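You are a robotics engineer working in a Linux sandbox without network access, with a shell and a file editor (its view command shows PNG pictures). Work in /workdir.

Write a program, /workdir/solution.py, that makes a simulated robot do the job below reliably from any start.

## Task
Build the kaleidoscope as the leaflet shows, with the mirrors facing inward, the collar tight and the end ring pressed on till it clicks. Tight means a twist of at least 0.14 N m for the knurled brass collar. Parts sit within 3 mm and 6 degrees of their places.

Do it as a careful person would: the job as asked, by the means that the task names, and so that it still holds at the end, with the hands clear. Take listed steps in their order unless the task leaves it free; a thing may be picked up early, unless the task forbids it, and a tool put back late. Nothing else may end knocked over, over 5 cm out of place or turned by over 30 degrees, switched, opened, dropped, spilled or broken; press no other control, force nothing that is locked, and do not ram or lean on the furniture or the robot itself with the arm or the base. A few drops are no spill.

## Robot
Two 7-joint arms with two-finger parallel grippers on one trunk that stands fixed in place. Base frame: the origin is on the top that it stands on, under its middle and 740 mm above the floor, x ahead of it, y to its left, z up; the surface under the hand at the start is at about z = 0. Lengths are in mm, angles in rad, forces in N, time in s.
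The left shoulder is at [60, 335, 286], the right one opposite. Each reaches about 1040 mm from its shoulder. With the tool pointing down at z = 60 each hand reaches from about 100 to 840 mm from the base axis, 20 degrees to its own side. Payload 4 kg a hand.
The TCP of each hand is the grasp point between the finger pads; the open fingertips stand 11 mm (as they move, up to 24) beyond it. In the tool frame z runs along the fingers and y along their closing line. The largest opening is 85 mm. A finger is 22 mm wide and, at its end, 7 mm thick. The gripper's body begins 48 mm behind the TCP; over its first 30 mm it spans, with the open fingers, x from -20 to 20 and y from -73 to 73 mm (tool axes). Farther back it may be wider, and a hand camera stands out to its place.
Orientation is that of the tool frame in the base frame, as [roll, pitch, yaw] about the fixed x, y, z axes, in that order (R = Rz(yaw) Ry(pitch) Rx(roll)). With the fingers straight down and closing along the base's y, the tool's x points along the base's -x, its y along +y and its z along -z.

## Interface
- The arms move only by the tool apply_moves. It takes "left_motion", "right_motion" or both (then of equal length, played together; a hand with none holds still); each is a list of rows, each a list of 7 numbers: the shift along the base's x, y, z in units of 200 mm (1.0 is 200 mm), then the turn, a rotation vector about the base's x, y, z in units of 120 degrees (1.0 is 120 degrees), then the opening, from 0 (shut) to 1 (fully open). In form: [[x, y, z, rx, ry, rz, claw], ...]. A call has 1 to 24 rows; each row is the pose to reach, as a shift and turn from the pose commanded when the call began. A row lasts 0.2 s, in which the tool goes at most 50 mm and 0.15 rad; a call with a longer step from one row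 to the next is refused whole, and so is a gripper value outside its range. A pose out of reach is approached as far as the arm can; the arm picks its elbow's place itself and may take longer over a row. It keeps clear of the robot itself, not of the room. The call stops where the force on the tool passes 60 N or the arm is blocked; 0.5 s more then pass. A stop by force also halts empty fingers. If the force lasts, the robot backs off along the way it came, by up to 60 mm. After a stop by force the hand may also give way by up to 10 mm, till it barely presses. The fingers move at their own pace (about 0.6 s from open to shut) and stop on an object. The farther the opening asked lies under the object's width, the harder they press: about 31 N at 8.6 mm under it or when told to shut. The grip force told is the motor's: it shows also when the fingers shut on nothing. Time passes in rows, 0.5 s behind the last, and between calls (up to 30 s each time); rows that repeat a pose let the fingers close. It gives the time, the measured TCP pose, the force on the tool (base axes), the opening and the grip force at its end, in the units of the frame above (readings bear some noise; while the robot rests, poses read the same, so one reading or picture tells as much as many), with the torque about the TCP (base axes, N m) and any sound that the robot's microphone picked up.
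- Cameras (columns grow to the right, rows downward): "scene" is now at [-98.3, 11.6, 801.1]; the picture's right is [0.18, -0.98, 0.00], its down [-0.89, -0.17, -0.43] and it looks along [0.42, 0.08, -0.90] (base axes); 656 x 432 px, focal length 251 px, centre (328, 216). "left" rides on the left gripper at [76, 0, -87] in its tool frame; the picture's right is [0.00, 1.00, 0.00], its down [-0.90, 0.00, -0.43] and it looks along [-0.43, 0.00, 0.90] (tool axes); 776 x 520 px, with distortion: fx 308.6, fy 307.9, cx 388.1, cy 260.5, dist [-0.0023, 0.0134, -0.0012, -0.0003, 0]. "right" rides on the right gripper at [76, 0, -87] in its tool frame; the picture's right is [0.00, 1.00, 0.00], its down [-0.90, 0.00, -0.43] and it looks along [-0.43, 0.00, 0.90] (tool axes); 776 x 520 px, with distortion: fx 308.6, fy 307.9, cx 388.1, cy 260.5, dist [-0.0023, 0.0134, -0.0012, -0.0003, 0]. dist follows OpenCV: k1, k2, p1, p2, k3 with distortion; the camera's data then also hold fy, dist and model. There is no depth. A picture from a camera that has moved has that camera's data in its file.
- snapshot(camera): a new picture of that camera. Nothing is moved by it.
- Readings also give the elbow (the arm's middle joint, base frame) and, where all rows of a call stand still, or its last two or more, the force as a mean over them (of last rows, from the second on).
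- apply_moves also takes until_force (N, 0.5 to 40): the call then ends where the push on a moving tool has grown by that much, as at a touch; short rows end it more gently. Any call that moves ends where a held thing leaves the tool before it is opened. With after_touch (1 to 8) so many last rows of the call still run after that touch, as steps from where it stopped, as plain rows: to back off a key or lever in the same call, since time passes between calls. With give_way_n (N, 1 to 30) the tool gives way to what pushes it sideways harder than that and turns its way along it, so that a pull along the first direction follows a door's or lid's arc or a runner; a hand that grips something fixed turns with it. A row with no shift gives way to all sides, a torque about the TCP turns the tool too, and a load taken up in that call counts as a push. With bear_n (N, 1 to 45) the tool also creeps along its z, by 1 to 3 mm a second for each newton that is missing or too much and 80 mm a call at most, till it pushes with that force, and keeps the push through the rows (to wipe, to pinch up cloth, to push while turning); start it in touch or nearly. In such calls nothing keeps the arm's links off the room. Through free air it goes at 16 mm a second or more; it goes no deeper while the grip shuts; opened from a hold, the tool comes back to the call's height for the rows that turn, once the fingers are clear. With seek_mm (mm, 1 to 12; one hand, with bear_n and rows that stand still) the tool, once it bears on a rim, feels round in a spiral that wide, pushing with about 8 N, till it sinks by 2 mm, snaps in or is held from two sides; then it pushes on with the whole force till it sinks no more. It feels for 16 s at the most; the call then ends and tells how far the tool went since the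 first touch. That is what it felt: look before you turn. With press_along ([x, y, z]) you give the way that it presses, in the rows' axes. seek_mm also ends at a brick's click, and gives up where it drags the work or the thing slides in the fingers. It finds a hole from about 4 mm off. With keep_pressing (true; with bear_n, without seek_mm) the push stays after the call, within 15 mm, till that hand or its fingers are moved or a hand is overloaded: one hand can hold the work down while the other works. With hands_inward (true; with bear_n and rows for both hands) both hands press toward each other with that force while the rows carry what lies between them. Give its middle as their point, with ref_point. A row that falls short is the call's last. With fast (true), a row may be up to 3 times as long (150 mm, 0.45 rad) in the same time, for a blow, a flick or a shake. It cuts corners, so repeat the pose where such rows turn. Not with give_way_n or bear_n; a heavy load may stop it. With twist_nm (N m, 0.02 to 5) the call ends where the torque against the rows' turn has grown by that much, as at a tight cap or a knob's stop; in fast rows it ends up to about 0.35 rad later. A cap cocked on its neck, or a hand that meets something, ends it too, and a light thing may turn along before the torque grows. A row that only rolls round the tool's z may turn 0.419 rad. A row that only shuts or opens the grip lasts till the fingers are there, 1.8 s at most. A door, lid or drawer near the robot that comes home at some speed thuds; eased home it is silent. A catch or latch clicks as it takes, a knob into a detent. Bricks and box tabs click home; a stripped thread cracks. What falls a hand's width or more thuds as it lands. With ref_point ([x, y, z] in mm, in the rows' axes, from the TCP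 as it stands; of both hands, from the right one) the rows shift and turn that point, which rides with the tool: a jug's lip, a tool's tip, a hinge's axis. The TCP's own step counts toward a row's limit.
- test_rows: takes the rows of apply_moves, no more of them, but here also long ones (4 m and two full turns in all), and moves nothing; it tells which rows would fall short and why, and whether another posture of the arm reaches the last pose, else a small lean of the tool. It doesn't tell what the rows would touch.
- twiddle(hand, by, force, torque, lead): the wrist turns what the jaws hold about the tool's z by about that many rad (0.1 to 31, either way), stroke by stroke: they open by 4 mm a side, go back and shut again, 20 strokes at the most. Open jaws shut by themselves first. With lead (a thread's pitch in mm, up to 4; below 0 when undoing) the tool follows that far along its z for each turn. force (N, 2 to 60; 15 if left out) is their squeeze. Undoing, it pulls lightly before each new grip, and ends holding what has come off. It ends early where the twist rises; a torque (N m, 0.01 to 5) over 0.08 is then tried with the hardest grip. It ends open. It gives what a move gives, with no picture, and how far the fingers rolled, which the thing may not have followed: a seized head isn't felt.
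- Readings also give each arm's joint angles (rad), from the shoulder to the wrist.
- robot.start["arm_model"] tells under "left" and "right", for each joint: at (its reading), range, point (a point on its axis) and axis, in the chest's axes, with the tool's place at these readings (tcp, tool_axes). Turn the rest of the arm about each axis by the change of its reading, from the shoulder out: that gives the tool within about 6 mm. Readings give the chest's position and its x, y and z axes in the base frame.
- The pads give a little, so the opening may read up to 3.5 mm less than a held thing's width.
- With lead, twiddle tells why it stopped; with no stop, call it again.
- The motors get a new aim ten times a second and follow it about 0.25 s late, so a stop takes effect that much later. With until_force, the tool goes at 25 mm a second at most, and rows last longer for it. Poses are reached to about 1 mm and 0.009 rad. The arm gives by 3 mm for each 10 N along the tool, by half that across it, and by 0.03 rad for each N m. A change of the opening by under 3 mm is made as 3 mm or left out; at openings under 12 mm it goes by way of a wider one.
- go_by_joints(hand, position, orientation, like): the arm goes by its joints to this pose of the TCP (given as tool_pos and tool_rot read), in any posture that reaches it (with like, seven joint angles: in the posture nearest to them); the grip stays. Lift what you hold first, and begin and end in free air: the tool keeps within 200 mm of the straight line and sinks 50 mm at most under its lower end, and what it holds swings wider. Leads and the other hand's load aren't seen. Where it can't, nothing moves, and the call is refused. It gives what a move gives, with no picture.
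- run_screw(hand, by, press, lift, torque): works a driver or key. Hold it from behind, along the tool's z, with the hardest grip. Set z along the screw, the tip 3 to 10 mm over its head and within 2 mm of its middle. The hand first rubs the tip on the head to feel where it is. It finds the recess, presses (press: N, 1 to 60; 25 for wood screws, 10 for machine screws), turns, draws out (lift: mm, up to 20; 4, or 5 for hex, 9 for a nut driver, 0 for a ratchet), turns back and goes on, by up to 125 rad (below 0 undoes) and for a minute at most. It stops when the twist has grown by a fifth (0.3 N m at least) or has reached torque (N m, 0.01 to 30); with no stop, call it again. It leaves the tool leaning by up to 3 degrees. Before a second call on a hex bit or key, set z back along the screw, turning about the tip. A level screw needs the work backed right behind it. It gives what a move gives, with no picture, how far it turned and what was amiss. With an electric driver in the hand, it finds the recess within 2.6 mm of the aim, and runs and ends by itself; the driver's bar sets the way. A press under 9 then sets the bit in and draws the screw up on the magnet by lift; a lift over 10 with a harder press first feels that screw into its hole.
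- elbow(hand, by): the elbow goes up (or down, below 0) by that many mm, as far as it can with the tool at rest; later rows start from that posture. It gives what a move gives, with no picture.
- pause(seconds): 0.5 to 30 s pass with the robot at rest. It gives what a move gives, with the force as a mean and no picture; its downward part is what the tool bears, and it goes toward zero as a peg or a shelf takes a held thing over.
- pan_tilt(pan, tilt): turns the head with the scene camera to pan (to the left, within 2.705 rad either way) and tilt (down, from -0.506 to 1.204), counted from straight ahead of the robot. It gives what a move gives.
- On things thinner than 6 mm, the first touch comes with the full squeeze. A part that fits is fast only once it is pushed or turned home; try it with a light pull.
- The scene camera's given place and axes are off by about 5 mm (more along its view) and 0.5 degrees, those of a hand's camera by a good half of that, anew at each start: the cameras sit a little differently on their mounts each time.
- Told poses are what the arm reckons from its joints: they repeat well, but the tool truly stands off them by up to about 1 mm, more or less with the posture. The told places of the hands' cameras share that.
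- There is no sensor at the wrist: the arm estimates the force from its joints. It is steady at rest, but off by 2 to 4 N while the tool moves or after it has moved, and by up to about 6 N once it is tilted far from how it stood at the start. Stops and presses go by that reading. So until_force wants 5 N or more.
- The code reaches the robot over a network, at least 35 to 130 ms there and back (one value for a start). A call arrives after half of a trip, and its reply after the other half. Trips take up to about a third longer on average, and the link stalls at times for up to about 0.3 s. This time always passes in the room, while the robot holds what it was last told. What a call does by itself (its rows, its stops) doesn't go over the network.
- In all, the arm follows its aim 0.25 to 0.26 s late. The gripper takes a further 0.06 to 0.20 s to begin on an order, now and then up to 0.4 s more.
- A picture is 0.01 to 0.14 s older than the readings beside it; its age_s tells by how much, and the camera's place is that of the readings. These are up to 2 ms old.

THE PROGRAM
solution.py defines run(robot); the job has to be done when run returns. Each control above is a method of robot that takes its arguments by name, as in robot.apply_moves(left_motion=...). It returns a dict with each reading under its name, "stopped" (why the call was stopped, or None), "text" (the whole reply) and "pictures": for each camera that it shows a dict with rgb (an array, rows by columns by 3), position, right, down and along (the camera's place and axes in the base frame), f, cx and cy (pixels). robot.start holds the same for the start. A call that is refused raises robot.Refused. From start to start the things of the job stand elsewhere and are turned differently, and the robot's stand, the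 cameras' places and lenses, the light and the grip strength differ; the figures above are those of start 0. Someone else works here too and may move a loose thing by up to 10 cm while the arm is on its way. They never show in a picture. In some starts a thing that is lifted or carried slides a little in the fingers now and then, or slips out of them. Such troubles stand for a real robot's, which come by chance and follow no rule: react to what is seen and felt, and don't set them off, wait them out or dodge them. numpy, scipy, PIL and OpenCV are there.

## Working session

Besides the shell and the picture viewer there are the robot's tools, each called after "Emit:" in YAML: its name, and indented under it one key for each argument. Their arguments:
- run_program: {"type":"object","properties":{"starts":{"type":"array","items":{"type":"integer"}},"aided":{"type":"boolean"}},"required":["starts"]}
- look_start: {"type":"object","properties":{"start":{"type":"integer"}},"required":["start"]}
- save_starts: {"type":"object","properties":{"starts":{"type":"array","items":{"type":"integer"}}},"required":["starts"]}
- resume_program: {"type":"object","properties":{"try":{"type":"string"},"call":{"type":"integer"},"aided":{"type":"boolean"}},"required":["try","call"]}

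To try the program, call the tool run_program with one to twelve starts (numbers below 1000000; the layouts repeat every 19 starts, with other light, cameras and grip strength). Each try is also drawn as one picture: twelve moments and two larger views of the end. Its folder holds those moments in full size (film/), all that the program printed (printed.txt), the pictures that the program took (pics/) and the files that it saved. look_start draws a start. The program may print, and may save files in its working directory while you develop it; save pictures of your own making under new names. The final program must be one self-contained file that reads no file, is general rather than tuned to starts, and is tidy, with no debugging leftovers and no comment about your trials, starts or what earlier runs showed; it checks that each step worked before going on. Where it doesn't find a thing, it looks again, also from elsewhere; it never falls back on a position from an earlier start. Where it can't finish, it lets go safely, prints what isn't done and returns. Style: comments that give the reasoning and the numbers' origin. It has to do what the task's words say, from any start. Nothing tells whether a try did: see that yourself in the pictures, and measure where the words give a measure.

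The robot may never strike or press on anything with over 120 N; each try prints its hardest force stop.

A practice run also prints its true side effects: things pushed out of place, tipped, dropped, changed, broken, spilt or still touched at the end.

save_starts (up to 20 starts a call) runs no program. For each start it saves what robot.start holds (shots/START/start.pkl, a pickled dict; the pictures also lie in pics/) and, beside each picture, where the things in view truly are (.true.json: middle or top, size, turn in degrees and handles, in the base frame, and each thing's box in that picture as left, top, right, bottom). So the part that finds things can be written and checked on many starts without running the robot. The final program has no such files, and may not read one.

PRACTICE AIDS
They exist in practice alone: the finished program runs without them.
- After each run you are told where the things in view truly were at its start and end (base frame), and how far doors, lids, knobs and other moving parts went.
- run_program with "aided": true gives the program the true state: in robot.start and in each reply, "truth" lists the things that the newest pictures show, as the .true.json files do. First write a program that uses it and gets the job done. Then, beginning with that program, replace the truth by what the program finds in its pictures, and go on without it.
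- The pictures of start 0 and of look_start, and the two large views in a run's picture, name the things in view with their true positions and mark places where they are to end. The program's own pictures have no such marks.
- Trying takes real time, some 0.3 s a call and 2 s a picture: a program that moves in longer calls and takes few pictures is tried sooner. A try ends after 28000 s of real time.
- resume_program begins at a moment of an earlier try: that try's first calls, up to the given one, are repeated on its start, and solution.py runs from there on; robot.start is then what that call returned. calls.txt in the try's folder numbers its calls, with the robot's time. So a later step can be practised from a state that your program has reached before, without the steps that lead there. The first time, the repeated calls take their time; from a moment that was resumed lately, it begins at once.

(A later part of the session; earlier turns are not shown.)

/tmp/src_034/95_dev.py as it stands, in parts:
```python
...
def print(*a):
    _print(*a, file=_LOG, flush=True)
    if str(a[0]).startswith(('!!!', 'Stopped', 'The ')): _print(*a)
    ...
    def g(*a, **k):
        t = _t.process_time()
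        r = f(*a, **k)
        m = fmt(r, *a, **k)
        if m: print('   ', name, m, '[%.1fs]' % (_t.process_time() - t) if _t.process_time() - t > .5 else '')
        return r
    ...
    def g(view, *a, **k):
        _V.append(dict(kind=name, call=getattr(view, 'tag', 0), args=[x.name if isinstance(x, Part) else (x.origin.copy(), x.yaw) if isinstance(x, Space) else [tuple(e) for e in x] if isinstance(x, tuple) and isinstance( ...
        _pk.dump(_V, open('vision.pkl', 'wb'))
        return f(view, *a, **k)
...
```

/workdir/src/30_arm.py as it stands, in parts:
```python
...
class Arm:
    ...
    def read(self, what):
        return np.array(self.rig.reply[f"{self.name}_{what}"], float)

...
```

Emit:
run_program:
  starts: [56,57,58,59,60,61,62,63,64,65,66,67]

```text
start 56: the program ran to its end; ended at 396 s after 196 calls; force stops 0; side effects: none; picture: runs/035_start56/film.png
truly, at the start (base frame, mm): mirror strip middle [424.0, 474.0, 81.0], turned -135.0 degrees; mirror strip middle [378.0, 428.0, 81.0], turned -135.0 degrees; mirror strip middle [332.0, 382.0, 81.0], turned -135.0 degrees; clear round pane middle [180.0, 223.0, 40.0], turned -45.0 degrees; glass chip dish middle [113.0, 156.0, 28.0], turned -45.0 degrees; frosted round pane middle [244.0, 159.0, 40.0], turned -45.0 degrees; knurled brass collar middle [453.0, 354.0, 35.0], turned -45.0 degrees; red end ring middle [177.0, 92.0, 32.0], turned -45.0 degrees; kaleidoscope leaflet middle [438.0, 63.0, 133.0], turned -139.0 degrees; kaleidoscope barrel middle [276.0, 290.0, 81.0], turned -135.0 degrees; kaleidoscope work board middle [301.0, 265.0, 24.0], turned -135.0 degrees; checked cloth middle [720.0, 589.0, 21.0], its own corners [[818.0, 524.0, 1.0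], [692.0, 509.0, 1.0], [681.0, 610.0, 31.0], [802.0, 693.0, 1.0]], 27% lying open
truly, at the end (base frame, mm): glass chip dish middle [276.0, 290.0, 169.0], turned 4.0 degrees; frosted round pane middle [276.0, 290.0, 177.0], turned -16.0 degrees; knurled brass collar middle [276.0, 290.0, 150.0], turned -60.0 degrees; red end ring middle [276.0, 290.0, 172.0], turned 17.0 degrees; kaleidoscope barrel middle [276.0, 290.0, 81.0], turned -134.0 degrees; kaleidoscope work board middle [301.0, 265.0, 24.0], turned -135.0 degrees; kaleidoscope leaflet middle [438.0, 63.0, 133.0], turned -139.0 degrees
!!! MISS #19 it slipped out of the fingers
!!! MISS #137 the fingers met something beside it
The kaleidoscope is built.

start 57: the program ran to its end; ended at 412 s after 213 calls; force stops 0; side effects: none; picture: runs/035_start57/film.png
truly, at the start (base frame, mm): mirror strip middle [424.0, 403.0, 81.0], turned -135.0 degrees; mirror strip middle [378.0, 357.0, 81.0], turned -135.0 degrees; mirror strip middle [332.0, 311.0, 81.0], turned -135.0 degrees; clear round pane middle [180.0, 152.0, 40.0], turned -45.0 degrees; glass chip dish middle [113.0, 85.0, 28.0], turned -45.0 degrees; frosted round pane middle [244.0, 88.0, 40.0], turned -45.0 degrees; knurled brass collar middle [453.0, 283.0, 35.0], turned -45.0 degrees; red end ring middle [177.0, 21.0, 32.0], turned -45.0 degrees; kaleidoscope barrel middle [276.0, 219.0, 81.0], turned -135.0 degrees; kaleidoscope work board middle [301.0, 194.0, 24.0], turned -135.0 degrees; kaleidoscope leaflet middle [534.0, 87.0, 133.0], turned -137.0 degrees; checked cloth middle [720.0, 518.0, 21.0], its own corners [[818.0, 454.0, 1.0], [692.0, 438.0, 1.0], [681.0, 539.0, 31.0], [802.0, 622.0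, 1.0]], 27% lying open
truly, at the end (base frame, mm): glass chip dish middle [276.0, 219.0, 169.0], turned 15.0 degrees; frosted round pane middle [276.0, 218.0, 177.0], turned -17.0 degrees; knurled brass collar middle [276.0, 219.0, 150.0], turned -71.0 degrees; red end ring middle [276.0, 219.0, 172.0], turned 0.0 degrees; kaleidoscope barrel middle [276.0, 219.0, 81.0], turned -134.0 degrees; kaleidoscope work board middle [301.0, 194.0, 24.0], turned -135.0 degrees; kaleidoscope leaflet middle [534.0, 87.0, 133.0], turned -137.0 degrees
The kaleidoscope is built.

start 58: the program ran to its end; ended at 385 s after 195 calls; force stops 0; side effects: none; picture: runs/035_start58/film.png
truly, at the start (base frame, mm): mirror strip middle [424.0, 403.0, 81.0], turned -135.0 degrees; mirror strip middle [378.0, 357.0, 81.0], turned -135.0 degrees; mirror strip middle [332.0, 311.0, 81.0], turned -135.0 degrees; clear round pane middle [180.0, 152.0, 40.0], turned -45.0 degrees; glass chip dish middle [113.0, 85.0, 28.0], turned -45.0 degrees; frosted round pane middle [244.0, 88.0, 40.0], turned -45.0 degrees; knurled brass collar middle [453.0, 283.0, 35.0], turned -45.0 degrees; red end ring middle [177.0, 21.0, 32.0], turned -45.0 degrees; kaleidoscope leaflet middle [514.0, 37.0, 133.0], turned -144.0 degrees; kaleidoscope barrel middle [276.0, 219.0, 81.0], turned -135.0 degrees
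truly, at the end (base frame, mm): mirror strip middle [273.0, 208.0, 93.0], turned 166.0 degrees; glass chip dish middle [276.0, 219.0, 169.0], turned 15.0 degrees; frosted round pane middle [276.0, 220.0, 177.0], turned -18.0 degrees; knurled brass collar middle [276.0, 219.0, 150.0], turned -71.0 degrees; red end ring middle [276.0, 219.0, 172.0], turned -1.0 degrees; kaleidoscope barrel middle [276.0, 219.0, 81.0], turned -134.0 degrees; kaleidoscope work board middle [300.0, 194.0, 24.0], turned -135.0 degrees; kaleidoscope leaflet middle [514.0, 37.0, 133.0], turned -144.0 degrees
The kaleidoscope is built.

start 59: the program ran to its end; ended at 529 s after 248 calls; force stops 0; side effects: none; picture: runs/035_start59/film.png
truly, at the start (base frame, mm): mirror strip middle [165.0, -65.0, 81.0], turned -90.0 degrees; mirror strip middle [165.0, -130.0, 81.0], turned -90.0 degrees; mirror strip middle [165.0, -195.0, 81.0], turned -90.0 degrees; frosted round pane middle [260.0, -415.0, 40.0], turned 0.0 degrees; knurled brass collar middle [270.0, -130.0, 35.0], turned 0.0 degrees; red end ring middle [260.0, -510.0, 32.0], turned 0.0 degrees; kaleidoscope leaflet middle [483.0, -409.0, 133.0], turned -94.0 degrees; kaleidoscope barrel middle [190.0, -300.0, 81.0], turned -90.0 degrees; kaleidoscope work board middle [225.0, -300.0, 24.0], turned -90.0 degrees
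truly, at the end (base frame, mm): mirror strip middle [179.0, -300.0, 93.0], turned 90.0 degrees; mirror strip middle [195.0, -310.0, 93.0], turned -150.0 degrees; mirror strip middle [195.0, -290.0, 93.0], turned -31.0 degrees; clear round pane middle [190.0, -300.0, 159.0], turned 14.0 degrees; glass chip dish middle [190.0, -300.0, 169.0], turned -31.0 degrees; frosted round pane middle [190.0, -300.0, 177.0], turned 124.0 degrees; knurled brass collar middle [190.0, -300.0, 150.0], turned 176.0 degrees; red end ring middle [190.0, -300.0, 172.0], turned 77.0 degrees; kaleidoscope barrel middle [190.0, -300.0, 81.0], turned -90.0 degrees; kaleidoscope work board middle [225.0, -300.0, 24.0], turned -90.0 degrees; kaleidoscope leaflet middle [483.0, -409.0, 133.0], turned -94.0 degrees; checked cloth middle [293.0, 225.0, 21.0], its own corners [[407.0, 249.0, 1.0], [330.0, 149.0, 1.0], [250.0, 213.0, 31.0], [277.0, 357.0, 1.0]], 27% lying open
The kaleidoscope is built.

start 60: the program ran to its end; ended at 394 s after 199 calls; force stops 0; side effects: none; picture: runs/035_start60/film.png
truly, at the start (base frame, mm): mirror strip middle [424.0, 403.0, 81.0], turned -135.0 degrees; mirror strip middle [378.0, 357.0, 81.0], turned -135.0 degrees; mirror strip middle [332.0, 311.0, 81.0], turned -135.0 degrees; clear round pane middle [180.0, 152.0, 40.0], turned -45.0 degrees; glass chip dish middle [113.0, 85.0, 28.0], turned -45.0 degrees; frosted round pane middle [244.0, 88.0, 40.0], turned -45.0 degrees; knurled brass collar middle [453.0, 283.0, 35.0], turned -45.0 degrees; red end ring middle [177.0, 21.0, 32.0], turned -45.0 degrees; kaleidoscope barrel middle [276.0, 219.0, 81.0], turned -135.0 degrees; kaleidoscope leaflet middle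 [503.0, 54.0, 133.0], turned -130.0 degrees; kaleidoscope work board middle [301.0, 194.0, 24.0], turned -135.0 degrees
truly, at the end (base frame, mm): glass chip dish middle [276.0, 220.0, 169.0], turned 15.0 degrees; frosted round pane middle [276.0, 220.0, 177.0], turned -17.0 degrees; knurled brass collar middle [276.0, 219.0, 150.0], turned -74.0 degrees; red end ring middle [276.0, 219.0, 172.0], turned 0.0 degrees; kaleidoscope barrel middle [276.0, 219.0, 81.0], turned -134.0 degrees; kaleidoscope work board middle [300.0, 194.0, 24.0], turned -135.0 degrees; kaleidoscope leaflet middle [503.0, 54.0, 133.0], turned -130.0 degrees
The kaleidoscope is built.

start 61: the program ran to its end; ended at 377 s after 181 calls; force stops 0; side effects: none; picture: runs/035_start61/film.png
truly, at the start (base frame, mm): mirror strip middle [424.0, 403.0, 81.0], turned -135.0 degrees; mirror strip middle [378.0, 357.0, 81.0], turned -135.0 degrees; mirror strip middle [332.0, 311.0, 81.0], turned -135.0 degrees; clear round pane middle [180.0, 152.0, 40.0], turned -45.0 degrees; glass chip dish middle [113.0, 85.0, 28.0], turned -45.0 degrees; frosted round pane middle [244.0, 88.0, 40.0], turned -45.0 degrees; knurled brass collar middle [453.0, 283.0, 35.0], turned -45.0 degrees; red end ring middle [177.0, 21.0, 32.0], turned -45.0 degrees; kaleidoscope barrel middle [276.0, 219.0, 81.0], turned -135.0 degrees; kaleidoscope leaflet middle [546.0, 98.0, 133.0], turned -130.0 degrees; checked cloth middle [720.0, 518.0, 21.0], its own corners [[818.0, 454.0, 1.0], [692.0, 438.0, 1.0], [681.0, 539.0, 31.0], [802.0, 622.0, 1.0]], 27% lying open; kaleidoscope work board middle [301.0, 194.0, 24.0], turned -135.0 degrees
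truly, at the end (base frame, mm): glass chip dish middle [276.0, 219.0, 169.0], turned 15.0 degrees; frosted round pane middle [276.0, 220.0, 177.0], turned -17.0 degrees; knurled brass collar middle [276.0, 219.0, 150.0], turned -75.0 degrees; red end ring middle [276.0, 219.0, 172.0], turned 0.0 degrees; kaleidoscope barrel middle [276.0, 219.0, 81.0], turned -135.0 degrees; kaleidoscope work board middle [300.0, 194.0, 24.0], turned -135.0 degrees; kaleidoscope leaflet middle [546.0, 98.0, 133.0], turned -130.0 degrees
The kaleidoscope is built.

start 62: the program ran to its end; ended at 431 s after 233 calls; force stops 0; side effects: none; picture: runs/035_start62/film.png
truly, at the start (base frame, mm): mirror strip middle [424.0, 474.0, 81.0], turned -135.0 degrees; mirror strip middle [378.0, 428.0, 81.0], turned -135.0 degrees; mirror strip middle [332.0, 382.0, 81.0], turned -135.0 degrees; clear round pane middle [180.0, 223.0, 40.0], turned -45.0 degrees; glass chip dish middle [113.0, 156.0, 28.0], turned -45.0 degrees; frosted round pane middle [244.0, 159.0, 40.0], turned -45.0 degrees; knurled brass collar middle [453.0, 354.0, 35.0], turned -45.0 degrees; red end ring middle [177.0, 92.0, 32.0], turned -45.0 degrees; kaleidoscope leaflet middle [440.0, 55.0, 133.0], turned -144.0 degrees; kaleidoscope barrel middle [276.0, 290.0, 81.0], turned -135.0 degrees
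truly, at the end (base frame, mm): mirror strip middle [273.0, 279.0, 93.0], turned 166.0 degrees; glass chip dish middle [276.0, 290.0, 169.0], turned 60.0 degrees; frosted round pane middle [276.0, 289.0, 177.0], turned 4.0 degrees; knurled brass collar middle [276.0, 290.0, 150.0], turned -60.0 degrees; red end ring middle [276.0, 290.0, 172.0], turned 15.0 degrees; kaleidoscope barrel middle [276.0, 290.0, 81.0], turned -135.0 degrees; kaleidoscope work board middle [301.0, 265.0, 24.0], turned -135.0 degrees; kaleidoscope leaflet middle [440.0, 55.0, 133.0], turned -144.0 degrees
The kaleidoscope is built.

start 63: the program ran to its end; ended at 408 s after 217 calls; force stops 0; side effects: none; picture: runs/035_start63/film.png
truly, at the start (base frame, mm): mirror strip middle [424.0, 474.0, 81.0], turned -135.0 degrees; mirror strip middle [378.0, 428.0, 81.0], turned -135.0 degrees; mirror strip middle [332.0, 382.0, 81.0], turned -135.0 degrees; clear round pane middle [180.0, 223.0, 40.0], turned -45.0 degrees; glass chip dish middle [113.0, 156.0, 28.0], turned -45.0 degrees; frosted round pane middle [244.0, 159.0, 40.0], turned -45.0 degrees; knurled brass collar middle [453.0, 354.0, 35.0], turned -45.0 degrees; red end ring middle [177.0, 92.0, 32.0], turned -45.0 degrees; kaleidoscope barrel middle [276.0, 290.0, 81.0], turned -135.0 degrees; kaleidoscope work board middle [301.0, 265.0, 24.0], turned -135.0 degrees; kaleidoscope leaflet middle [462.0, 68.0, 133.0], turned -130.0 degrees
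truly, at the end (base frame, mm): clear round pane middle [276.0, 290.0, 159.0], turned 90.0 degrees; glass chip dish middle [276.0, 290.0, 169.0], turned 60.0 degrees; frosted round pane middle [275.0, 290.0, 177.0], turned 2.0 degrees; knurled brass collar middle [276.0, 290.0, 150.0], turned -58.0 degrees; red end ring middle [276.0, 290.0, 172.0], turned 22.0 degrees; kaleidoscope barrel middle [276.0, 290.0, 81.0], turned -134.0 degrees; kaleidoscope work board middle [300.0, 265.0, 24.0], turned -135.0 degrees; kaleidoscope leaflet middle [462.0, 68.0, 133.0], turned -130.0 degrees
The kaleidoscope is built.

start 64: the program ran to its end; ended at 402 s after 200 calls; force stops 0; side effects: none; picture: runs/035_start64/film.png
truly, at the start (base frame, mm): mirror strip middle [424.0, 403.0, 81.0], turned -135.0 degrees; mirror strip middle [378.0, 357.0, 81.0], turned -135.0 degrees; mirror strip middle [332.0, 311.0, 81.0], turned -135.0 degrees; clear round pane middle [180.0, 152.0, 40.0], turned -45.0 degrees; glass chip dish middle [113.0, 85.0, 28.0], turned -45.0 degrees; frosted round pane middle [244.0, 88.0, 40.0], turned -45.0 degrees; knurled brass collar middle [453.0, 283.0, 35.0], turned -45.0 degrees; red end ring middle [177.0, 21.0, 32.0], turned -45.0 degrees; kaleidoscope leaflet middle [470.0, 24.0, 133.0], turned -141.0 degrees; checked cloth middle [720.0, 518.0, 21.0], its own corners [[818.0, 454.0, 1.0], [692.0, 438.0, 1.0], [681.0, 539.0, 31.0], [802.0, 622.0, 1.0]], 27% lying open
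truly, at the end (base frame, mm): mirror strip middle [273.0, 208.0, 93.0], turned 166.0 degrees; glass chip dish middle [276.0, 220.0, 169.0], turned 15.0 degrees; frosted round pane middle [275.0, 219.0, 177.0], turned -17.0 degrees; knurled brass collar middle [276.0, 219.0, 150.0], turned -71.0 degrees; red end ring middle [276.0, 219.0, 172.0], turned 0.0 degrees; kaleidoscope barrel middle [276.0, 219.0, 81.0], turned -134.0 degrees; kaleidoscope work board middle [300.0, 195.0, 24.0], turned -135.0 degrees; kaleidoscope leaflet middle [470.0, 24.0, 133.0], turned -141.0 degrees
The kaleidoscope is built.

start 65: the program ran to its end; ended at 389 s after 190 calls; force stops 0; side effects: none; picture: runs/035_start65/film.png
truly, at the start (base frame, mm): mirror strip middle [424.0, 474.0, 81.0], turned -135.0 degrees; mirror strip middle [378.0, 428.0, 81.0], turned -135.0 degrees; mirror strip middle [332.0, 382.0, 81.0], turned -135.0 degrees; clear round pane middle [180.0, 223.0, 40.0], turned -45.0 degrees; glass chip dish middle [113.0, 156.0, 28.0], turned -45.0 degrees; frosted round pane middle [244.0, 159.0, 40.0], turned -45.0 degrees; knurled brass collar middle [453.0, 354.0, 35.0], turned -45.0 degrees; red end ring middle [177.0, 92.0, 32.0], turned -45.0 degrees; kaleidoscope barrel middle [276.0, 290.0, 81.0], turned -135.0 degrees; kaleidoscope leaflet middle [393.0, 52.0, 133.0], turned -134.0 degrees; kaleidoscope work board middle [301.0, 265.0, 24.0], turned -135.0 degrees
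truly, at the end (base frame, mm): mirror strip middle [273.0, 279.0, 93.0], turned 166.0 degrees; clear round pane middle [276.0, 290.0, 159.0], turned 87.0 degrees; glass chip dish middle [276.0, 290.0, 169.0], turned 60.0 degrees; frosted round pane middle [275.0, 291.0, 177.0], turned 0.0 degrees; knurled brass collar middle [276.0, 290.0, 150.0], turned -62.0 degrees; red end ring middle [276.0, 290.0, 172.0], turned 9.0 degrees; kaleidoscope barrel middle [276.0, 290.0, 81.0], turned -135.0 degrees; kaleidoscope work board middle [300.0, 265.0, 24.0], turned -135.0 degrees; kaleidoscope leaflet middle [393.0, 52.0, 133.0], turned -134.0 degrees
The kaleidoscope is built.

start 66: the program ran to its end; ended at 448 s after 209 calls; force stops 0; side effects: none; picture: runs/035_start66/film.png
truly, at the start (base frame, mm): mirror strip middle [165.0, -65.0, 81.0], turned -90.0 degrees; mirror strip middle [165.0, -130.0, 81.0], turned -90.0 degrees; mirror strip middle [165.0, -195.0, 81.0], turned -90.0 degrees; frosted round pane middle [260.0, -415.0, 40.0], turned 0.0 degrees; knurled brass collar middle [270.0, -130.0, 35.0], turned 0.0 degrees; red end ring middle [260.0, -510.0, 32.0], turned 0.0 degrees; kaleidoscope leaflet middle [469.0, -410.0, 133.0], turned -91.0 degrees; kaleidoscope barrel middle [190.0, -300.0, 81.0], turned -90.0 degrees
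truly, at the end (base frame, mm): mirror strip middle [178.0, -299.0, 93.0], turned 90.0 degrees; mirror strip middle [195.0, -310.0, 93.0], turned -150.0 degrees; mirror strip middle [195.0, -290.0, 93.0], turned -30.0 degrees; clear round pane middle [190.0, -300.0, 159.0], turned 43.0 degrees; glass chip dish middle [190.0, -300.0, 169.0], turned 15.0 degrees; frosted round pane middle [191.0, -300.0, 177.0], turned -49.0 degrees; knurled brass collar middle [190.0, -300.0, 150.0], turned -180.0 degrees; red end ring middle [190.0, -300.0, 172.0], turned 61.0 degrees; kaleidoscope barrel middle [190.0, -300.0, 81.0], turned -90.0 degrees; kaleidoscope work board middle [225.0, -300.0, 24.0], turned -90.0 degrees; checked cloth middle [293.0, 225.0, 21.0], its own corners [[407.0, 249.0, 1.0], [330.0, 149.0, 1.0], [250.0, 213.0, 31.0], [277.0, 357.0, 1.0]], 27% lying open; kaleidoscope leaflet middle [469.0, -410.0, 133.0], turned -91.0 degrees
The kaleidoscope is built.

start 67: the program ran to its end; ended at 418 s after 208 calls; force stops 0; side effects: none; picture: runs/035_start67/film.png
truly, at the start (base frame, mm): mirror strip middle [424.0, 403.0, 81.0], turned -135.0 degrees; mirror strip middle [378.0, 357.0, 81.0], turned -135.0 degrees; mirror strip middle [332.0, 311.0, 81.0], turned -135.0 degrees; clear round pane middle [180.0, 152.0, 40.0], turned -45.0 degrees; glass chip dish middle [113.0, 85.0, 28.0], turned -45.0 degrees; frosted round pane middle [244.0, 88.0, 40.0], turned -45.0 degrees; knurled brass collar middle [453.0, 283.0, 35.0], turned -45.0 degrees; red end ring middle [177.0, 21.0, 32.0], turned -45.0 degrees; kaleidoscope leaflet middle [537.0, 74.0, 133.0], turned -128.0 degrees; kaleidoscope barrel middle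 [276.0, 219.0, 81.0], turned -135.0 degrees
truly, at the end (base frame, mm): clear round pane middle [276.0, 219.0, 159.0], turned 45.0 degrees; glass chip dish middle [276.0, 219.0, 169.0], turned 15.0 degrees; frosted round pane middle [276.0, 220.0, 177.0], turned -17.0 degrees; knurled brass collar middle [276.0, 219.0, 150.0], turned -73.0 degrees; red end ring middle [276.0, 219.0, 172.0], turned 3.0 degrees; kaleidoscope barrel middle [276.0, 219.0, 81.0], turned -135.0 degrees; kaleidoscope work board middle [300.0, 195.0, 24.0], turned -135.0 degrees; kaleidoscope leaflet middle [537.0, 74.0, 133.0], turned -128.0 degrees
!!! MISS #19 it slipped out of the fingers
The kaleidoscope is built.
```

```bash
cd /workdir; python3 dev/summ.py 035; grep -n -B14 -A14 "MISS #137" runs/035_start56/log.txt | cut -c1-200
```

```text
035_start56 tries [1, 1, 1] sw 25 | s2 #19 it slipped out of the finge ; s2 slid 17 ; s7 #137 the fingers met something  ; chip dish at [  -7. -157.   20.] ; chip dish at [  -7. -158.   20.]
035_start57 tries [1, 1, 1] sw 25 | 
035_start58 tries [1, 1, 1] sw 19 | 
035_start59 tries [1, 1, 2] sw 34 | 
035_start60 tries [1, 1, 1] sw 15 | 
035_start61 tries [1, 2, 1] sw 21 | 
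035_start62 tries [1, 1, 6] sw 18 | 
035_start63 tries [2, 2, 1] sw 30 | 
035_start64 tries [1, 1, 1] sw 24 | 
035_start65 tries [1, 2, 1] sw 35 | 
035_start66 tries [1, 1, 1] sw 42 | 
035_start67 tries [1, 3, 1] sw 13 | s2 #19 it slipped out of the finge ; s9 landed -4.9
171-#130 L t299 n10 uf8 [275.8 291.6 189.2] az-105.1 tl19.8 roll60 q7 -45 sw0  F [1.6, -2.5, 1.7] w 43.3 TOUCH
172-#131 L t300 n1 [275.8 291.6 189.1] az-105.1 tl19.8 roll60 q7 -45 sw0  F [1.7, -2.6, 0.7] w 54.0
173-    land_part bottom 166.2 (landing 166.5) 
174-#132 L t300 n1 [275.9 291.5 195. ] az-105.1 tl19.8 roll60 q7 -46 sw0  F [1.3, -1.9, -0.4] w 54.0
175-#133 L t302 n5 [249.3 265.8 223.5] az-134.7 tl-0.2 roll64 q7 -64 sw-1  F [0.0, 0.9, -0.1] w 54.0
176-#134 snap left
177-    fit_round [275.52 290.73 157.3 ] q0.91 g-0.07 d [ 0.23 -0.03] 
178-    lies_in_place clear pane True 
179-=== step 7 after call 134
180-    plan_part chip dish cost 24 left tilt 15 pick 510 put 615 [0.7s]
181-#135 L t306 n11 [115.6 154.9  94.5] az-210.0 tl15.0 roll30 q7 -30 sw-8  F [0.0, 0.1, 1.6] w 67.3
182-#136 snap left
183-    spot chip dish [113.85 156.48  20.  ] q0.82 g-0.02 board [ -19.72 -209.54   20.  ] 
184-#137 L t309 n9 uf6 [115.9 155.7  54.9] az-209.9 tl14.9 roll30 q7 -32 sw-9  F [0.1, -0.3, 2.0] w 67.3 TOUCH
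185:!!! MISS #137 the fingers met something beside it
186-#138 L t310 n6 [116.5 155.2 229.7] az-209.7 tl14.7 roll30 q7 -25 sw-0  F [2.0, 0.6, -1.3] w 67.3
187-    plan_part chip dish cost 26 left tilt 15 pick 450 put 570 [1.0s]
188-#139 L t314 n9 [113.6 153.9  94.6] az89.8 tl15.5 roll-12 q7 -10 sw-13  F [0.8, 0.0, 0.5] w 66.9
189-#140 snap left
190-    spot chip dish [159.92 184.09  20.  ] q0.80 g-0.04 board [  -6.59 -157.46   20.  ] 
191-    plan_part chip dish cost 62 left tilt 15 pick 465 put 510 [1.8s]
192-#141 L t317 n3 [161.2 181.4  94.2] az-254.9 tl15.0 roll-13 q7 -6 sw-10  F [1.0, 0.1, 1.9] w 67.3
193-#142 snap left
194-    spot chip dish [159.36 184.32  20.  ] q0.90 g0.03 board [  -7.15 -157.69   20.  ] 
195-#143 L t320 n9 uf6 [159.9 182.4  49.6] az-255.1 tl15.1 roll-13 q7 -14 sw-10  F [1.0, 1.4, -0.5] w 66.9
196-    settle #143 err [ 0.62 -0.05  0.08] 
197-#144 L t322 n1 [159.6 182.2  49.7] az-254.8 tl15.1 roll-13 q7 -14 sw-10  F [0.4, 1.4, 1.3] w 49.8
198-#145 L t323 n3 [159.5 181.9  94.8] az-254.8 tl15.1 roll-13 q7 -7 sw-10  F [1.3, 0.9, -1.3] w 49.8
199-#146 L t325 n9 [238.5 313.1 219.3] az-209.8 tl14.8 roll-17 q7 15 sw-1  F [0.3, 0.0, 0.0] w 49.8
```

```bash
cd /workdir; sed -n '/=== step 2/,/=== step 3/p' runs/035_start56/log.txt | cut -c1-190; echo; sed -n '/=== step 9/,$p' runs/035_start67/log.txt | cut -c1-230
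```

```text
=== step 2 after call 12
    plan_mirror left cost 6 tilt 0 pick 405 put 105 slot 15 
#13 L t19 n4 [365.2 373.7 203.5] az45.1 tl-0.1 roll-143 q7 152 sw6  F [-1.2, -1.4, -0.9] w 25.5
#14 snap left
    find_strip [0.07 0.06 0.  ] 
    shows_blue True 
#15 L t20 n2 [331.9 382.8 172.5] az45.3 tl0.0 roll-146 q7 155 sw6  F [1.3, -0.1, 1.0] w 25.5
#16 L t22 n7 uf6 [332.1 382.8 146.2] az45.2 tl-0.0 roll-146 q7 160 sw8  F [0.9, 1.0, 0.5] w 25.5
    settle #16 err [-0.25 -0.05 -0.29] 
#17 L t23 n1 [332.2 382.8 146.3] az45.2 tl0.0 roll-146 q7 160 sw8  F [0.9, 0.9, 0.4] w 2.7
#18 L t25 n9 [332.  382.5 215.4] az45.2 tl0.0 roll-146 q7 149 sw1  F [-0.4, 0.8, -0.7] w 0.0 stopped in row 7 (left hand): the held thing left the tool; the commanded pose is now the measure
#19 L t26 n1 [332.1 382.4 214.9] az45.2 tl0.0 roll-146 q7 149 sw1  F [-0.8, -0.4, -0.8] w 12.9
!!! MISS #19 it slipped out of the fingers
#20 L t27 n1 [331.5 382.7 231.2] az45.2 tl0.0 roll-146 q7 147 sw-0  F [-2.2, 0.5, -1.3] w 12.9
    plan_mirror left cost 6 tilt 0 pick 405 put 105 slot 15 
#21 L t28 n2 [365.3 373.2 204.2] az45.2 tl-0.0 roll-143 q7 151 sw6  F [1.8, 0.1, 1.2] w 24.7
#22 snap left
    find_strip [-0.35  0.03  0.  ] 
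    shows_blue True 
#23 L t29 n2 [331.7 382.8 172. ] az45.2 tl-0.1 roll-146 q7 155 sw5  F [0.9, -1.1, 1.0] w 24.7
#24 L t31 n7 uf6 [332.3 382.6 146.2] az45.2 tl-0.1 roll-146 q7 160 sw7  F [1.3, -0.7, 0.7] w 24.7
    settle #24 err [ 0.17 -0.34 -0.29] 
#25 L t32 n1 [332.2 382.6 146. ] az45.2 tl-0.1 roll-146 q7 160 sw7  F [0.7, -0.9, 0.6] w 2.7
#26 L t34 n9 [331.7 382.4 296.4] az45.2 tl-0.0 roll-146 q7 143 sw-5  F [2.4, -1.0, -0.5] w 2.7
#27 L t37 n8 [286.7 293.9 294.4] az-255.0 tl-0.0 roll-66 q7 62 sw-5  F [1.9, 1.3, -0.4] w 2.7
#28 snap left
    strip_in_hand top [0.1 0.  4. ] -> (array([  0.19,   0.  , 143.15]), np.float64(0.04452112060884206)) 
    fit_round [275.55 290.94 142.  ] q0.96 g0.04 d [-0.23  0.02] 
#29 L t38 n4 uf5 [286.8 294.2 286.8] az-255.1 tl-0.1 roll-66 q7 62 sw-5  F [1.5, 0.2, -0.9] w 2.7
    settle #29 err [-0.26 -0.17 -0.35] 
#30 L t41 n12 uf5 [286.6 294.  280.6] az-255.1 tl-0.1 roll-66 q7 62 sw-5  F [-0.6, -1.4, 1.4] w 2.7
#31 L t46 n21 uf7 [286.8 293.8 178.5] az-255.2 tl-0.1 roll-66 q7 67 sw-1  F [0.3, -2.3, -1.1] w 2.7
#32 L t47 n1 [286.9 294.  178.6] az-255.1 tl-0.1 roll-66 q7 67 sw-1  F [0.7, -2.1, -0.8] w 14.1
#33 L t48 n1 [286.9 294.1 209. ] az-255.1 tl-0.2 roll-66 q7 65 sw-2  F [1.1, 0.6, -0.8] w 14.1
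#34 snap left
    find_strip [-0.4   0.03  0.  ] 
=== step 3 after call 34

=== step 9 after call 177
    plan_part end ring cost 5 left tilt 0 pick 555 put 600 
#178 L t359 n6 [175.6  21.6  90.1] az-165.0 tl-0.0 roll84 q7 -104 sw-12  F [-0.2, 0.2, 0.1] w 73.3
#179 snap left
    spot end ring [175.79  21.79  20.  ] q0.90 g0.02 board [  69.44 -210.36   20.  ] 
#180 L t362 n9 uf6 [176.5  21.5  47.3] az-164.9 tl0.1 roll84 q7 -108 sw-10  F [-0.4, -0.1, 1.0] w 73.3
    settle #182 err [ 0.45  0.12 -0.14] 
#183 L t366 n1 [175.4  21.4  46.4] az-164.8 tl0.1 roll85 q7 -108 sw-10  F [-0.3, -0.6, 0.3] w 56.8
#184 L t367 n3 [175.9  21.6  91.7] az-164.8 tl-0.0 roll85 q7 -103 sw-11  F [-0.7, 0.8, -1.5] w 56.8
#185 L t370 n10 [252.8 180.6 230.3] az-119.9 tl0.1 roll98 q7 -96 sw0  F [0.2, -0.8, -0.2] w 56.4
#186 L t371 n2 [274.2 219.2 221.6] az-120.0 tl-0.1 roll87 q7 -87 sw-0  F [-1.7, -1.2, 1.2] w 56.4
    settle #191 err [-0.04  0.16 -0.7 ] 
#192 L t379 n5 uf8 [274.8 219.3 208.9] az-120.1 tl-0.2 roll87 q7 -87 sw-1  F [-0.4, 0.1, -0.4] w 56.4
#193 L t383 n24 uf8 [275.4 218.7 190.1] az-120.1 tl-0.2 roll87 q7 -88 sw-1  F [-1.3, 0.3, 1.6] w 56.4 TOUCH
#194 L t400 n2 [275.1 219.3 182.9] az-120.2 tl0.6 roll86 q7 -86 sw-1  F [-0.2, 0.6, 0.7] w 56.4 the left tool went since the first touch: [-0.1, 0.5, -6.7] stopped in row 2 (left hand): it sank and bears again, or is held from two
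#195 L t402 n1 [275.1 219.3 182.8] az-120.2 tl0.6 roll86 q7 -86 sw-1  F [-0.8, 0.6, -0.1] w 67.7
    land_part bottom 156.4 (landing 161.3) 
#196 L t403 n1 [275.2 219.4 211.1] az-120.1 tl0.6 roll86 q7 -85 sw-1  F [-0.3, -0.1, -0.1] w 67.7
#197 L t404 n1 [274.7 220.2 216.2] az-120.2 tl-0.1 roll87 q7 -86 sw-0  F [-1.2, 1.1, -0.6] w 45.6
    settle #200 err [ 0.52  0.43 -0.15] 
#201 L t410 n11 uf5 [275.6 219.2 206.1] az-119.7 tl-0.1 roll88 q7 -87 sw-1  F [-0.7, 0.2, 1.2] w 45.6 TOUCH
#202 L t412 n10 [276.2 219.3 205.2] az-119.7 tl0.1 roll87 q7 -87 sw-1  F [-2.9, 1.3, 24.2] w 44.4 heard: snap
#203 L t414 n3 [275.5 219.4 211.2] az-119.8 tl0.1 roll87 q7 -86 sw-1  F [-1.3, 0.1, -0.4] w 45.6 stopped in row 3 (left hand): the held thing left the tool; the commanded pose is now the measured one
#204 L t414 n1 [275.6 219.8 218.7] az-119.8 tl0.1 roll87 q7 -86 sw-1  F [-0.5, -0.3, -1.3] w 45.6
#205 L t416 n3 [248.5 194.2 246. ] az-135.1 tl-0.1 roll81 q7 -78 sw1  F [1.5, 0.1, -0.7] w 45.6
#206 snap left
    fit_round [275.08 219.51 160.  ] q0.98 g0.08 d [-0.02 -0.3 ] 
    lies_in_place end ring True 
The kaleidoscope is built.
#207 L t416 n1 [248.9 194.3 246.1] az-134.9 tl0.0 roll81 q7 -78 sw1  F [2.0, 0.3, -1.0] w 45.6
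#208 L t418 n2 [249.  194.5 290. ] az-134.9 tl-0.0 roll81 q7 -77 sw2  F [-0.5, -0.4, -0.9] w 45.6
```

```bash
cd /workdir; cat dev/entry.py; python3 dev/entry.py 035; sed -n '/=== step 4/,/=== step 5/p' runs/035_start62/log.txt | grep -v "^#.*snap" | cut -c1-150 | sed -n 9,70p
```

```text
import sys,glob,re
import numpy as np
OFF=((0, 0), (0, 0), (0, 0.4), (0, -0.4), (0.6, 0.2), (-0.6, 0.2), (0.6, -0.3), (-0.6, -0.3), (0, 0.8))
out={}
for d in sorted(sum([glob.glob('/workdir/runs/%s_start*'%a) for a in sys.argv[1:]],[])):
    n=int(d.split('start')[1]);lay='B' if n%19 in (2,9,14,15,17) else 'A2' if n%19 in (5,6,8,11,18) else 'A1'
    for blk in open((glob.glob(d+'/log.txt')+[d+'/printed.txt'])[0]).read().split('=== step ')[3:6]:
        step=int(blk[0]);pl=re.findall(r'plan_mirror (\w+) cost \d+ tilt (\d+) pick (\S+) put (\S+) slot (\S+)',blk)[-1]
        side=wrap=(float(pl[3])-float(pl[4]))
        s=[]
        for k,t in enumerate(blk.split('strip_in_hand')[1:]):
            f=re.search(r'array\(\[(.*?)\]',t)
            if not f: s.append('None');continue
            f=np.array(f[1].split(','),float)
            e=re.search(r'settle #\d+ err \[(.*?)\]',t)
            ax=re.search(r'd \[(.*?)\]',t)
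            last=k==len(blk.split('strip_in_hand'))-2
            s.append('%s y%+.1f'%('OK' if last else 'x' if e else 'early',f[1]))
        out.setdefault((lay,step,'slot %d side %+d tilt %s'%(round(float(pl[4])/15)*15%360,side,pl[1])),[]).append('%d: '%n+', '.join(s))
for k in sorted(out): print(k,' | '.join(out[k]))
('A1', 2, 'slot 15 side +90 tilt 0') 57: OK y+0.9 | 58: OK y+0.3 | 60: OK y+1.2 | 61: OK y+0.8 | 64: OK y+0.6 | 67: OK y+0.4
('A1', 3, 'slot 135 side -90 tilt 0') 57: OK y+0.2 | 58: OK y+0.4 | 60: OK y+0.7 | 61: x y+0.8, OK y+0.6 | 64: OK y+0.7 | 67: x y+1.0, x y+0.8, OK y+0.7
('A1', 4, 'slot 255 side -90 tilt 0') 57: OK y+1.0 | 58: OK y+0.1 | 60: OK y+0.3 | 61: OK y+0.7 | 64: OK y-1.0 | 67: OK y-0.5
('A2', 2, 'slot 15 side +90 tilt 0') 56: OK y+0.0 | 62: OK y+0.2 | 63: x y-0.3, OK y+0.4 | 65: OK y+0.8
('A2', 3, 'slot 135 side -90 tilt 0') 56: OK y-0.0 | 62: OK y-0.2 | 63: x y+0.4, OK y+0.2 | 65: x y-0.5, OK y+0.3
('A2', 4, 'slot 255 side -90 tilt 0') 56: OK y-0.5 | 62: x y-0.4, x y-0.6, x y-0.1, x y-0.4, x y+1.3, OK y-0.3 | 63: OK y-0.4 | 65: OK y+0.1
('B', 2, 'slot 60 side +90 tilt 0') 59: OK y+0.7 | 66: OK y-0.4
('B', 3, 'slot 300 side -90 tilt 0') 59: OK y-0.1 | 66: OK y-0.6
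('B', 4, 'slot 180 side +90 tilt 20') 59: x y-1.3, OK y-0.4 | 66: OK y-0.4
    settle #50 err [0.05 0.43 0.71] 
#51 L t82 n1 [425.1 473.9 147.3] az-134.4 tl-0.1 roll24 q7 -1 sw18  F [0.1, 1.4, 0.2] w 2.9
#52 L t84 n9 [424.8 473.2 297.1] az-134.4 tl-0.1 roll24 q7 -12 sw14  F [0.5, 1.5, -0.9] w 2.9
#53 L t86 n9 [273.  279.2 295.2] az-194.8 tl0.1 roll-1 q7 -5 sw-8  F [1.1, 1.4, -0.9] w 2.9
    strip_in_hand top [-0.11 -0.    5.3 ] -> (array([  0.12,  -0.44, 128.02]), np.float64(0.10911739050862265)) 
    fit_round [275.1  290.25 142.  ] q0.57 g0.74 d [-1.01  0.34] 
#55 L t90 n12 uf5 [273.1 279.2 272.8] az-194.7 tl0.1 roll-1 q7 -5 sw-8  F [0.3, 1.9, -0.8] w 2.9
    settle #64 err [0.16 0.01 0.38] 
#65 L t103 n12 uf5 [272.1 278.9 269. ] az-194.7 tl0.1 roll-1 q7 -5 sw-8  F [0.8, 2.5, -0.2] w 2.9 TOUCH
#66 L t103 n1 [271.9 279.2 286.9] az-194.7 tl0.1 roll-1 q7 -6 sw-8  F [0.7, 0.3, -1.8] w 2.9
#67 L t104 n1 [272.7 278.6 296.8] az-194.8 tl-0.4 roll-1 q7 -6 sw-9  F [1.1, 0.3, -0.6] w 2.9
    strip_in_hand top [-0.11 -0.    5.3 ] -> (array([ -0.31,  -0.55, 127.91]), np.float64(-0.09371238382141994)) 
    fit_round [275.15 290.66 142.  ] q0.57 g0.70 d [-0.96  0.75] 
#70 L t108 n12 uf5 [273.  278.4 272.4] az-194.7 tl0.2 roll-1 q7 -5 sw-8  F [0.7, 0.1, -0.3] w 2.9
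    settle #73 err [-0.29 -0.   -0.01] 
#74 L t114 n12 uf5 [272.9 279.3 269. ] az-194.7 tl0.1 roll-1 q7 -5 sw-8  F [1.0, 1.3, 0.9] w 2.9 TOUCH
#75 L t115 n1 [272.6 279.2 287.4] az-194.7 tl0.2 roll-1 q7 -5 sw-8  F [1.3, 0.8, -1.5] w 2.9
#76 L t115 n1 [273.9 278.6 295.3] az-194.7 tl-0.0 roll-1 q7 -6 sw-9  F [1.0, 1.4, -1.2] w 2.9
    strip_in_hand top [-0.11 -0.    5.3 ] -> (array([ -0.22,  -0.12, 127.64]), np.float64(-0.049505625429384185)) 
    fit_round [274.92 290.49 142.  ] q0.54 g0.74 d [-1.19  0.58] 
#80 L t121 n12 uf5 [272.6 280.7 272.5] az-194.6 tl0.1 roll-2 q7 -5 sw-8  F [0.3, 0.4, -0.7] w 2.9
    settle #83 err [-0.29  0.15 -0.64] 
#84 L t126 n12 uf5 [272.8 279.9 269. ] az-194.7 tl0.1 roll-1 q7 -5 sw-7  F [1.5, 1.7, 0.6] w 2.9 TOUCH
#85 L t127 n1 [272.4 279.8 286.6] az-194.7 tl0.1 roll-1 q7 -5 sw-8  F [0.5, 1.5, -0.7] w 2.9
#86 L t128 n1 [273.4 279.  296. ] az-194.7 tl-0.1 roll-1 q7 -6 sw-8  F [0.6, 1.4, -0.9] w 2.9
    strip_in_hand top [-0.11 -0.    5.3 ] -> (array([ -0.37,  -0.44, 127.46]), np.float64(-0.11935280902331129)) 
    fit_round [275.02 290.68 142.  ] q0.56 g0.76 d [-1.09  0.77] 
#88 L t129 n1 [271.1 279.3 286.3] az-194.6 tl0.1 roll-1 q7 -5 sw-8  F [0.5, 1.3, -0.6] w 2.9
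#89 L t131 n8 uf5 [272.8 279.1 272.2] az-194.6 tl0.1 roll-1 q7 -5 sw-7  F [0.9, 0.7, -0.2] w 2.9
    settle #91 err [-0.06  0.01  0.34] 
#92 L t136 n12 uf5 [272.1 279.7 269.1] az-194.6 tl0.1 roll-1 q7 -5 sw-7  F [1.1, 0.3, 0.0] w 2.9 TOUCH
#93 L t136 n1 [271.7 279.8 286.6] az-194.7 tl-0.0 roll-1 q7 -5 sw-8  F [1.9, 1.0, -0.6] w 2.9
#94 L t137 n1 [273.4 278.7 295.8] az-194.6 tl0.3 roll-1 q7 -6 sw-8  F [1.3, 1.8, -0.3] w 2.9
    strip_in_hand top [-0.11 -0.    5.3 ] -> (array([-22.39,   1.31, 125.73]), np.float64(-10.522348228652264)) 
    fit_round [275.27 290.95 142.  ] q0.58 g0.74 d [-0.84  1.04] 
#96 L t138 n2 [272.9 280.3 286.6] az-194.6 tl-10.7 roll-2 q7 -10 sw-12  F [1.0, 1.7, -1.1] w 2.9
#97 L t140 n8 uf5 [272.  281.8 272.3] az-194.6 tl-10.6 roll-2 q7 -10 sw-12  F [1.2, 0.7, -1.3] w 2.9
    settle #98 err [0.03 0.14 0.4 ] 
#99 L t144 n12 uf5 [271.7 280.6 268.6] az-194.6 tl-10.6 roll-2 q7 -10 sw-12  F [0.8, 0.4, 0.1] w 2.9 TOUCH
#100 L t145 n1 [271.5 280.7 286.6] az-194.6 tl-10.7 roll-2 q7 -10 sw-12  F [0.7, 1.7, -1.2] w 2.9
#101 L t146 n1 [272.2 281.1 295.5] az-195.1 tl-10.7 roll-3 q7 -9 sw-13  F [0.6, 1.3, -0.6] w 2.9
    strip_in_hand top [-0.11 -0.    5.3 ] -> (array([ -0.39,  -0.34, 127.51]), np.float64(-0.12852005912627076)) 
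    fit_round [275.01 290.26 142.  ] q0.50 g0.70 d [-1.1   0.35] 
#103 L t147 n2 [274.1 277.  286.2] az-194.7 tl0.1 roll-1 q7 -5 sw-7  F [0.9, 0.7, -1.1] w 2.9
#104 L t149 n8 uf5 [273.9 278.1 272.1] az-194.6 tl0.1 roll-1 q7 -5 sw-7  F [0.3, 0.2, -1.0] w 2.9
    settle #108 err [ 0.31 -0.15 -0.31] 
#109 L t157 n12 uf5 [273.7 277.9 264.2] az-194.6 tl0.1 roll-1 q7 -5 sw-6  F [0.4, 1.4, -0.4] w 2.9
#110 L t161 n18 uf7 [273.7 277.7 179.2] az-194.6 tl0.1 roll-1 q7 0 sw-2  F [0.2, 1.0, -0.5] w 2.9
#111 L t162 n1 [273.8 277.8 179. ] az-194.6 tl0.1 roll-1 q7 0 sw-2  F [0.1, 0.3, -0.9] w 14.1
#112 L t162 n1 [273.4 277.8 209.6] az-194.6 tl-0.1 roll-1 q7 -2 sw-4  F [-0.1, 0.7, -0.6] w 14.1
    find_strip [-0.53 -0.93  0.  ] 
=== step 5 after call 113
```

```bash
cd /workdir; cat dev/load.py; python3 - <<'EOF'
import glob,re,numpy as np
for d in sorted(glob.glob('runs/03[015]_start*')):
    s=open(d+'/log.txt').read()
    r=re.findall(r'strip_in_hand.*\n\s+fit_round \[.*?\] q([\d.]+) g(\S+) d \[(.*?)\]',s)
    print(d[5:],' '.join('%s/%s/%.1f'%(q[1:],g,np.linalg.norm(np.array(x.split(),float))) for q,g,x in r))
EOF
```

```text
import glob,json,pickle,sys
exec(''.join(open(f).read() for f in sorted(glob.glob('/workdir/src/[0-8]*.py'))))
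np.set_printoptions(precision=2,suppress=True,linewidth=170)
BOARDS=json.load(open('/workdir/dev/boards.json'))
def pic(f):
    c=json.load(open(f.replace('.png','.json')));c['rgb']=cv2.imread(f)[:,:,::-1].copy();return c
def view(f,m=np.zeros(6)): return View(pic(f),np.array(m,float))
def patch(v,c,z,half=35,res=.15,yaw=0,g=.6):
    a=np.arange(-half,half+1e-6,res)
    im=v.colours(level_grid(c,yaw,-a,-a,z))
    return np.ascontiguousarray((np.clip(im/255,0,1)**g*255).astype(np.uint8))
def ring(im,r,half=35,res=.15,col=(0,255,255),c=(0,0)):
    for a in np.arange(0,360,15):
        cv2.circle(im,(int(round((half-c[1]+r*np.cos(np.radians(a)))/res)),int(round((half-c[0]+r*np.sin(np.radians(a)))/res))),1,col,-1)
    return im
def mont(ims,cols,f='/tmp/m.png'):
    H=max(i.shape[0] for i in ims);W=max(i.shape[1] for i in ims)
    ims=[np.pad(i,((0,H-i.shape[0]),(0,W-i.shape[1]),(0,0))) for i in ims]
    while len(ims)%cols: ims.append(ims[0]*0)
    cv2.imwrite(f,np.vstack([np.hstack(ims[i:i+cols]) for i in range(0,len(ims),cols)])[:,:,::-1])
def label(im,t): cv2.putText(im,t,(4,14),0,.45,(255,255,0),1);return im
M0=np.array([-.03,.05,2.9,-2.16e-3,-1.5e-3,-2.63e-3])
def snaps(run):
    """call number -> picture file"""
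    calls=[int(l.split()[0]) for l in open(run+'/calls.txt') if l.strip().endswith('snapshot')]
    return dict(zip(calls,[f for f in sorted(glob.glob(run+'/pics/*.png')) if '/000_' not in f]))
def overlay(v,arcs,centre,half=70,k=5,col=(0,255,255)):
    c=v.pixels(np.array(centre,float)).round().astype(int)
    im=np.pad((np.clip(v.rgb/255,0,1)**.7*255).astype(np.uint8),((half,half),(half,half),(0,0)))[c[1]:c[1]+2*half,c[0]:c[0]+2*half]
    im=cv2.resize(im,None,fx=k,fy=k,interpolation=cv2.INTER_CUBIC)
    for a,cl in arcs:
      for p,_,_ in a:
        for q in v.pixels(p): cv2.circle(im,tuple(((q-c+half+.5)*k-.5).round().astype(int)),1,cl,-1)
    return im
030_start12 .94/0.10/0.1 .92/0.03/0.0 .89/0.05/0.2 .92/0.05/0.2 .90/0.04/0.3 .90/0.02/0.2 .90/0.07/0.4 .85/0.10/0.8
030_start13 .96/-0.01/0.6 .88/-0.04/0.7 .86/-0.04/0.8 .88/0.00/0.7 .83/0.03/0.5
030_start14 .96/0.06/0.4 .94/0.06/0.2 .82/0.07/0.1
030_start16 .97/0.06/0.1 .90/0.02/0.0 .88/0.04/0.3 .86/0.03/0.4
030_start18 .96/0.02/0.2 .85/-0.01/0.7 .85/0.05/0.3 .85/0.03/0.2
030_start19 .96/-0.08/0.5 .83/-0.11/0.1 .83/-0.08/0.2 .78/-0.10/0.5 .75/-0.08/0.2
030_start2 .93/0.03/0.2 .93/0.05/0.4 .78/0.09/0.3 .79/0.06/0.4 .74/0.04/0.2
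030_start21 .94/-0.05/0.3 .94/-0.04/0.3 .97/-0.02/0.2 .78/-0.04/0.1 .79/-0.06/0.3
030_start22 .96/-0.02/0.2 .89/-0.03/0.4 .88/0.01/0.4
030_start28 .96/-0.01/0.1 .96/-0.01/0.3 .81/0.02/0.1 .81/0.03/0.2
030_start33 .94/0.00/0.3 .97/0.02/0.3 .79/-0.02/0.2 .82/0.01/0.1
030_start36 .97/0.07/0.4 .96/0.06/0.3 .81/0.07/0.3
031_start21 .96/-0.01/0.1 .94/0.03/0.1 .76/-0.04/0.3
031_start23 .94/0.03/0.5 .82/-0.00/0.8 .88/0.01/0.8 .76/0.06/0.3
031_start24 .97/0.12/0.2 .92/0.03/0.2 .88/0.10/0.1
031_start25 .94/-0.06/0.3 .88/-0.07/0.2 .89/-0.06/0.2 .81/-0.04/0.6
031_start26 .96/-0.08/0.1 .83/-0.09/0.3 .85/-0.07/0.2 .71/-0.04/0.2
031_start27 .97/-0.01/0.4 .89/-0.05/0.1 .92/-0.04/0.1 .88/-0.06/0.4
031_start29 .93/0.01/0.4 .88/-0.08/0.4 .85/0.04/0.3
031_start33 .97/0.13/0.7 .94/0.11/0.3 .85/0.07/0.2
031_start47 .92/-0.06/0.2 .90/0.01/0.1 .76/0.07/0.1 .79/0.02/0.2
031_start52 .94/0.05/0.3 .94/0.05/0.4 .82/-0.02/0.4
031_start53 .99/0.12/0.8 .97/0.22/0.9 .82/0.09/0.5
031_start55 .85/-0.13/0.3 .85/-0.06/0.5 .76/-0.05/0.4 .76/-0.09/0.3
035_start56 .96/0.04/0.2 .89/0.02/0.1 .92/0.02/0.1
035_start57 .96/0.05/0.1 .88/0.00/0.2 .92/0.01/0.1
035_start58 .94/0.04/0.5 .93/0.06/0.4 .89/0.03/0.3
035_start59 .97/0.09/0.2 .94/0.13/0.3 .83/0.08/0.4 .86/0.10/0.4
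035_start60 .97/0.07/0.4 .88/-0.05/0.4 .79/0.10/0.2
035_start61 .93/0.02/0.2 .93/-0.04/0.2 .92/-0.06/0.0 .86/0.08/0.3
035_start62 .65/0.07/0.6 .83/-0.19/0.5 .57/0.74/1.1 .57/0.70/1.2 .54/0.74/1.3 .56/0.76/1.3 .58/0.74/1.3 .50/0.70/1.2
035_start63 .94/-0.01/0.6 .94/0.00/0.8 .88/-0.02/0.8 .88/-0.00/0.9 .82/0.00/1.0
035_start64 .93/0.05/0.0 .93/0.04/0.2 .89/0.03/0.5
035_start65 .97/0.11/0.5 .89/0.05/0.8 .89/0.07/0.5 .89/0.11/0.9
035_start66 .96/0.11/0.4 .96/0.13/0.2 .88/0.05/0.1
035_start67 .97/0.07/0.1 .85/0.02/0.3 .86/0.00/0.2 .88/0.00/0.1 .82/0.07/0.1
```

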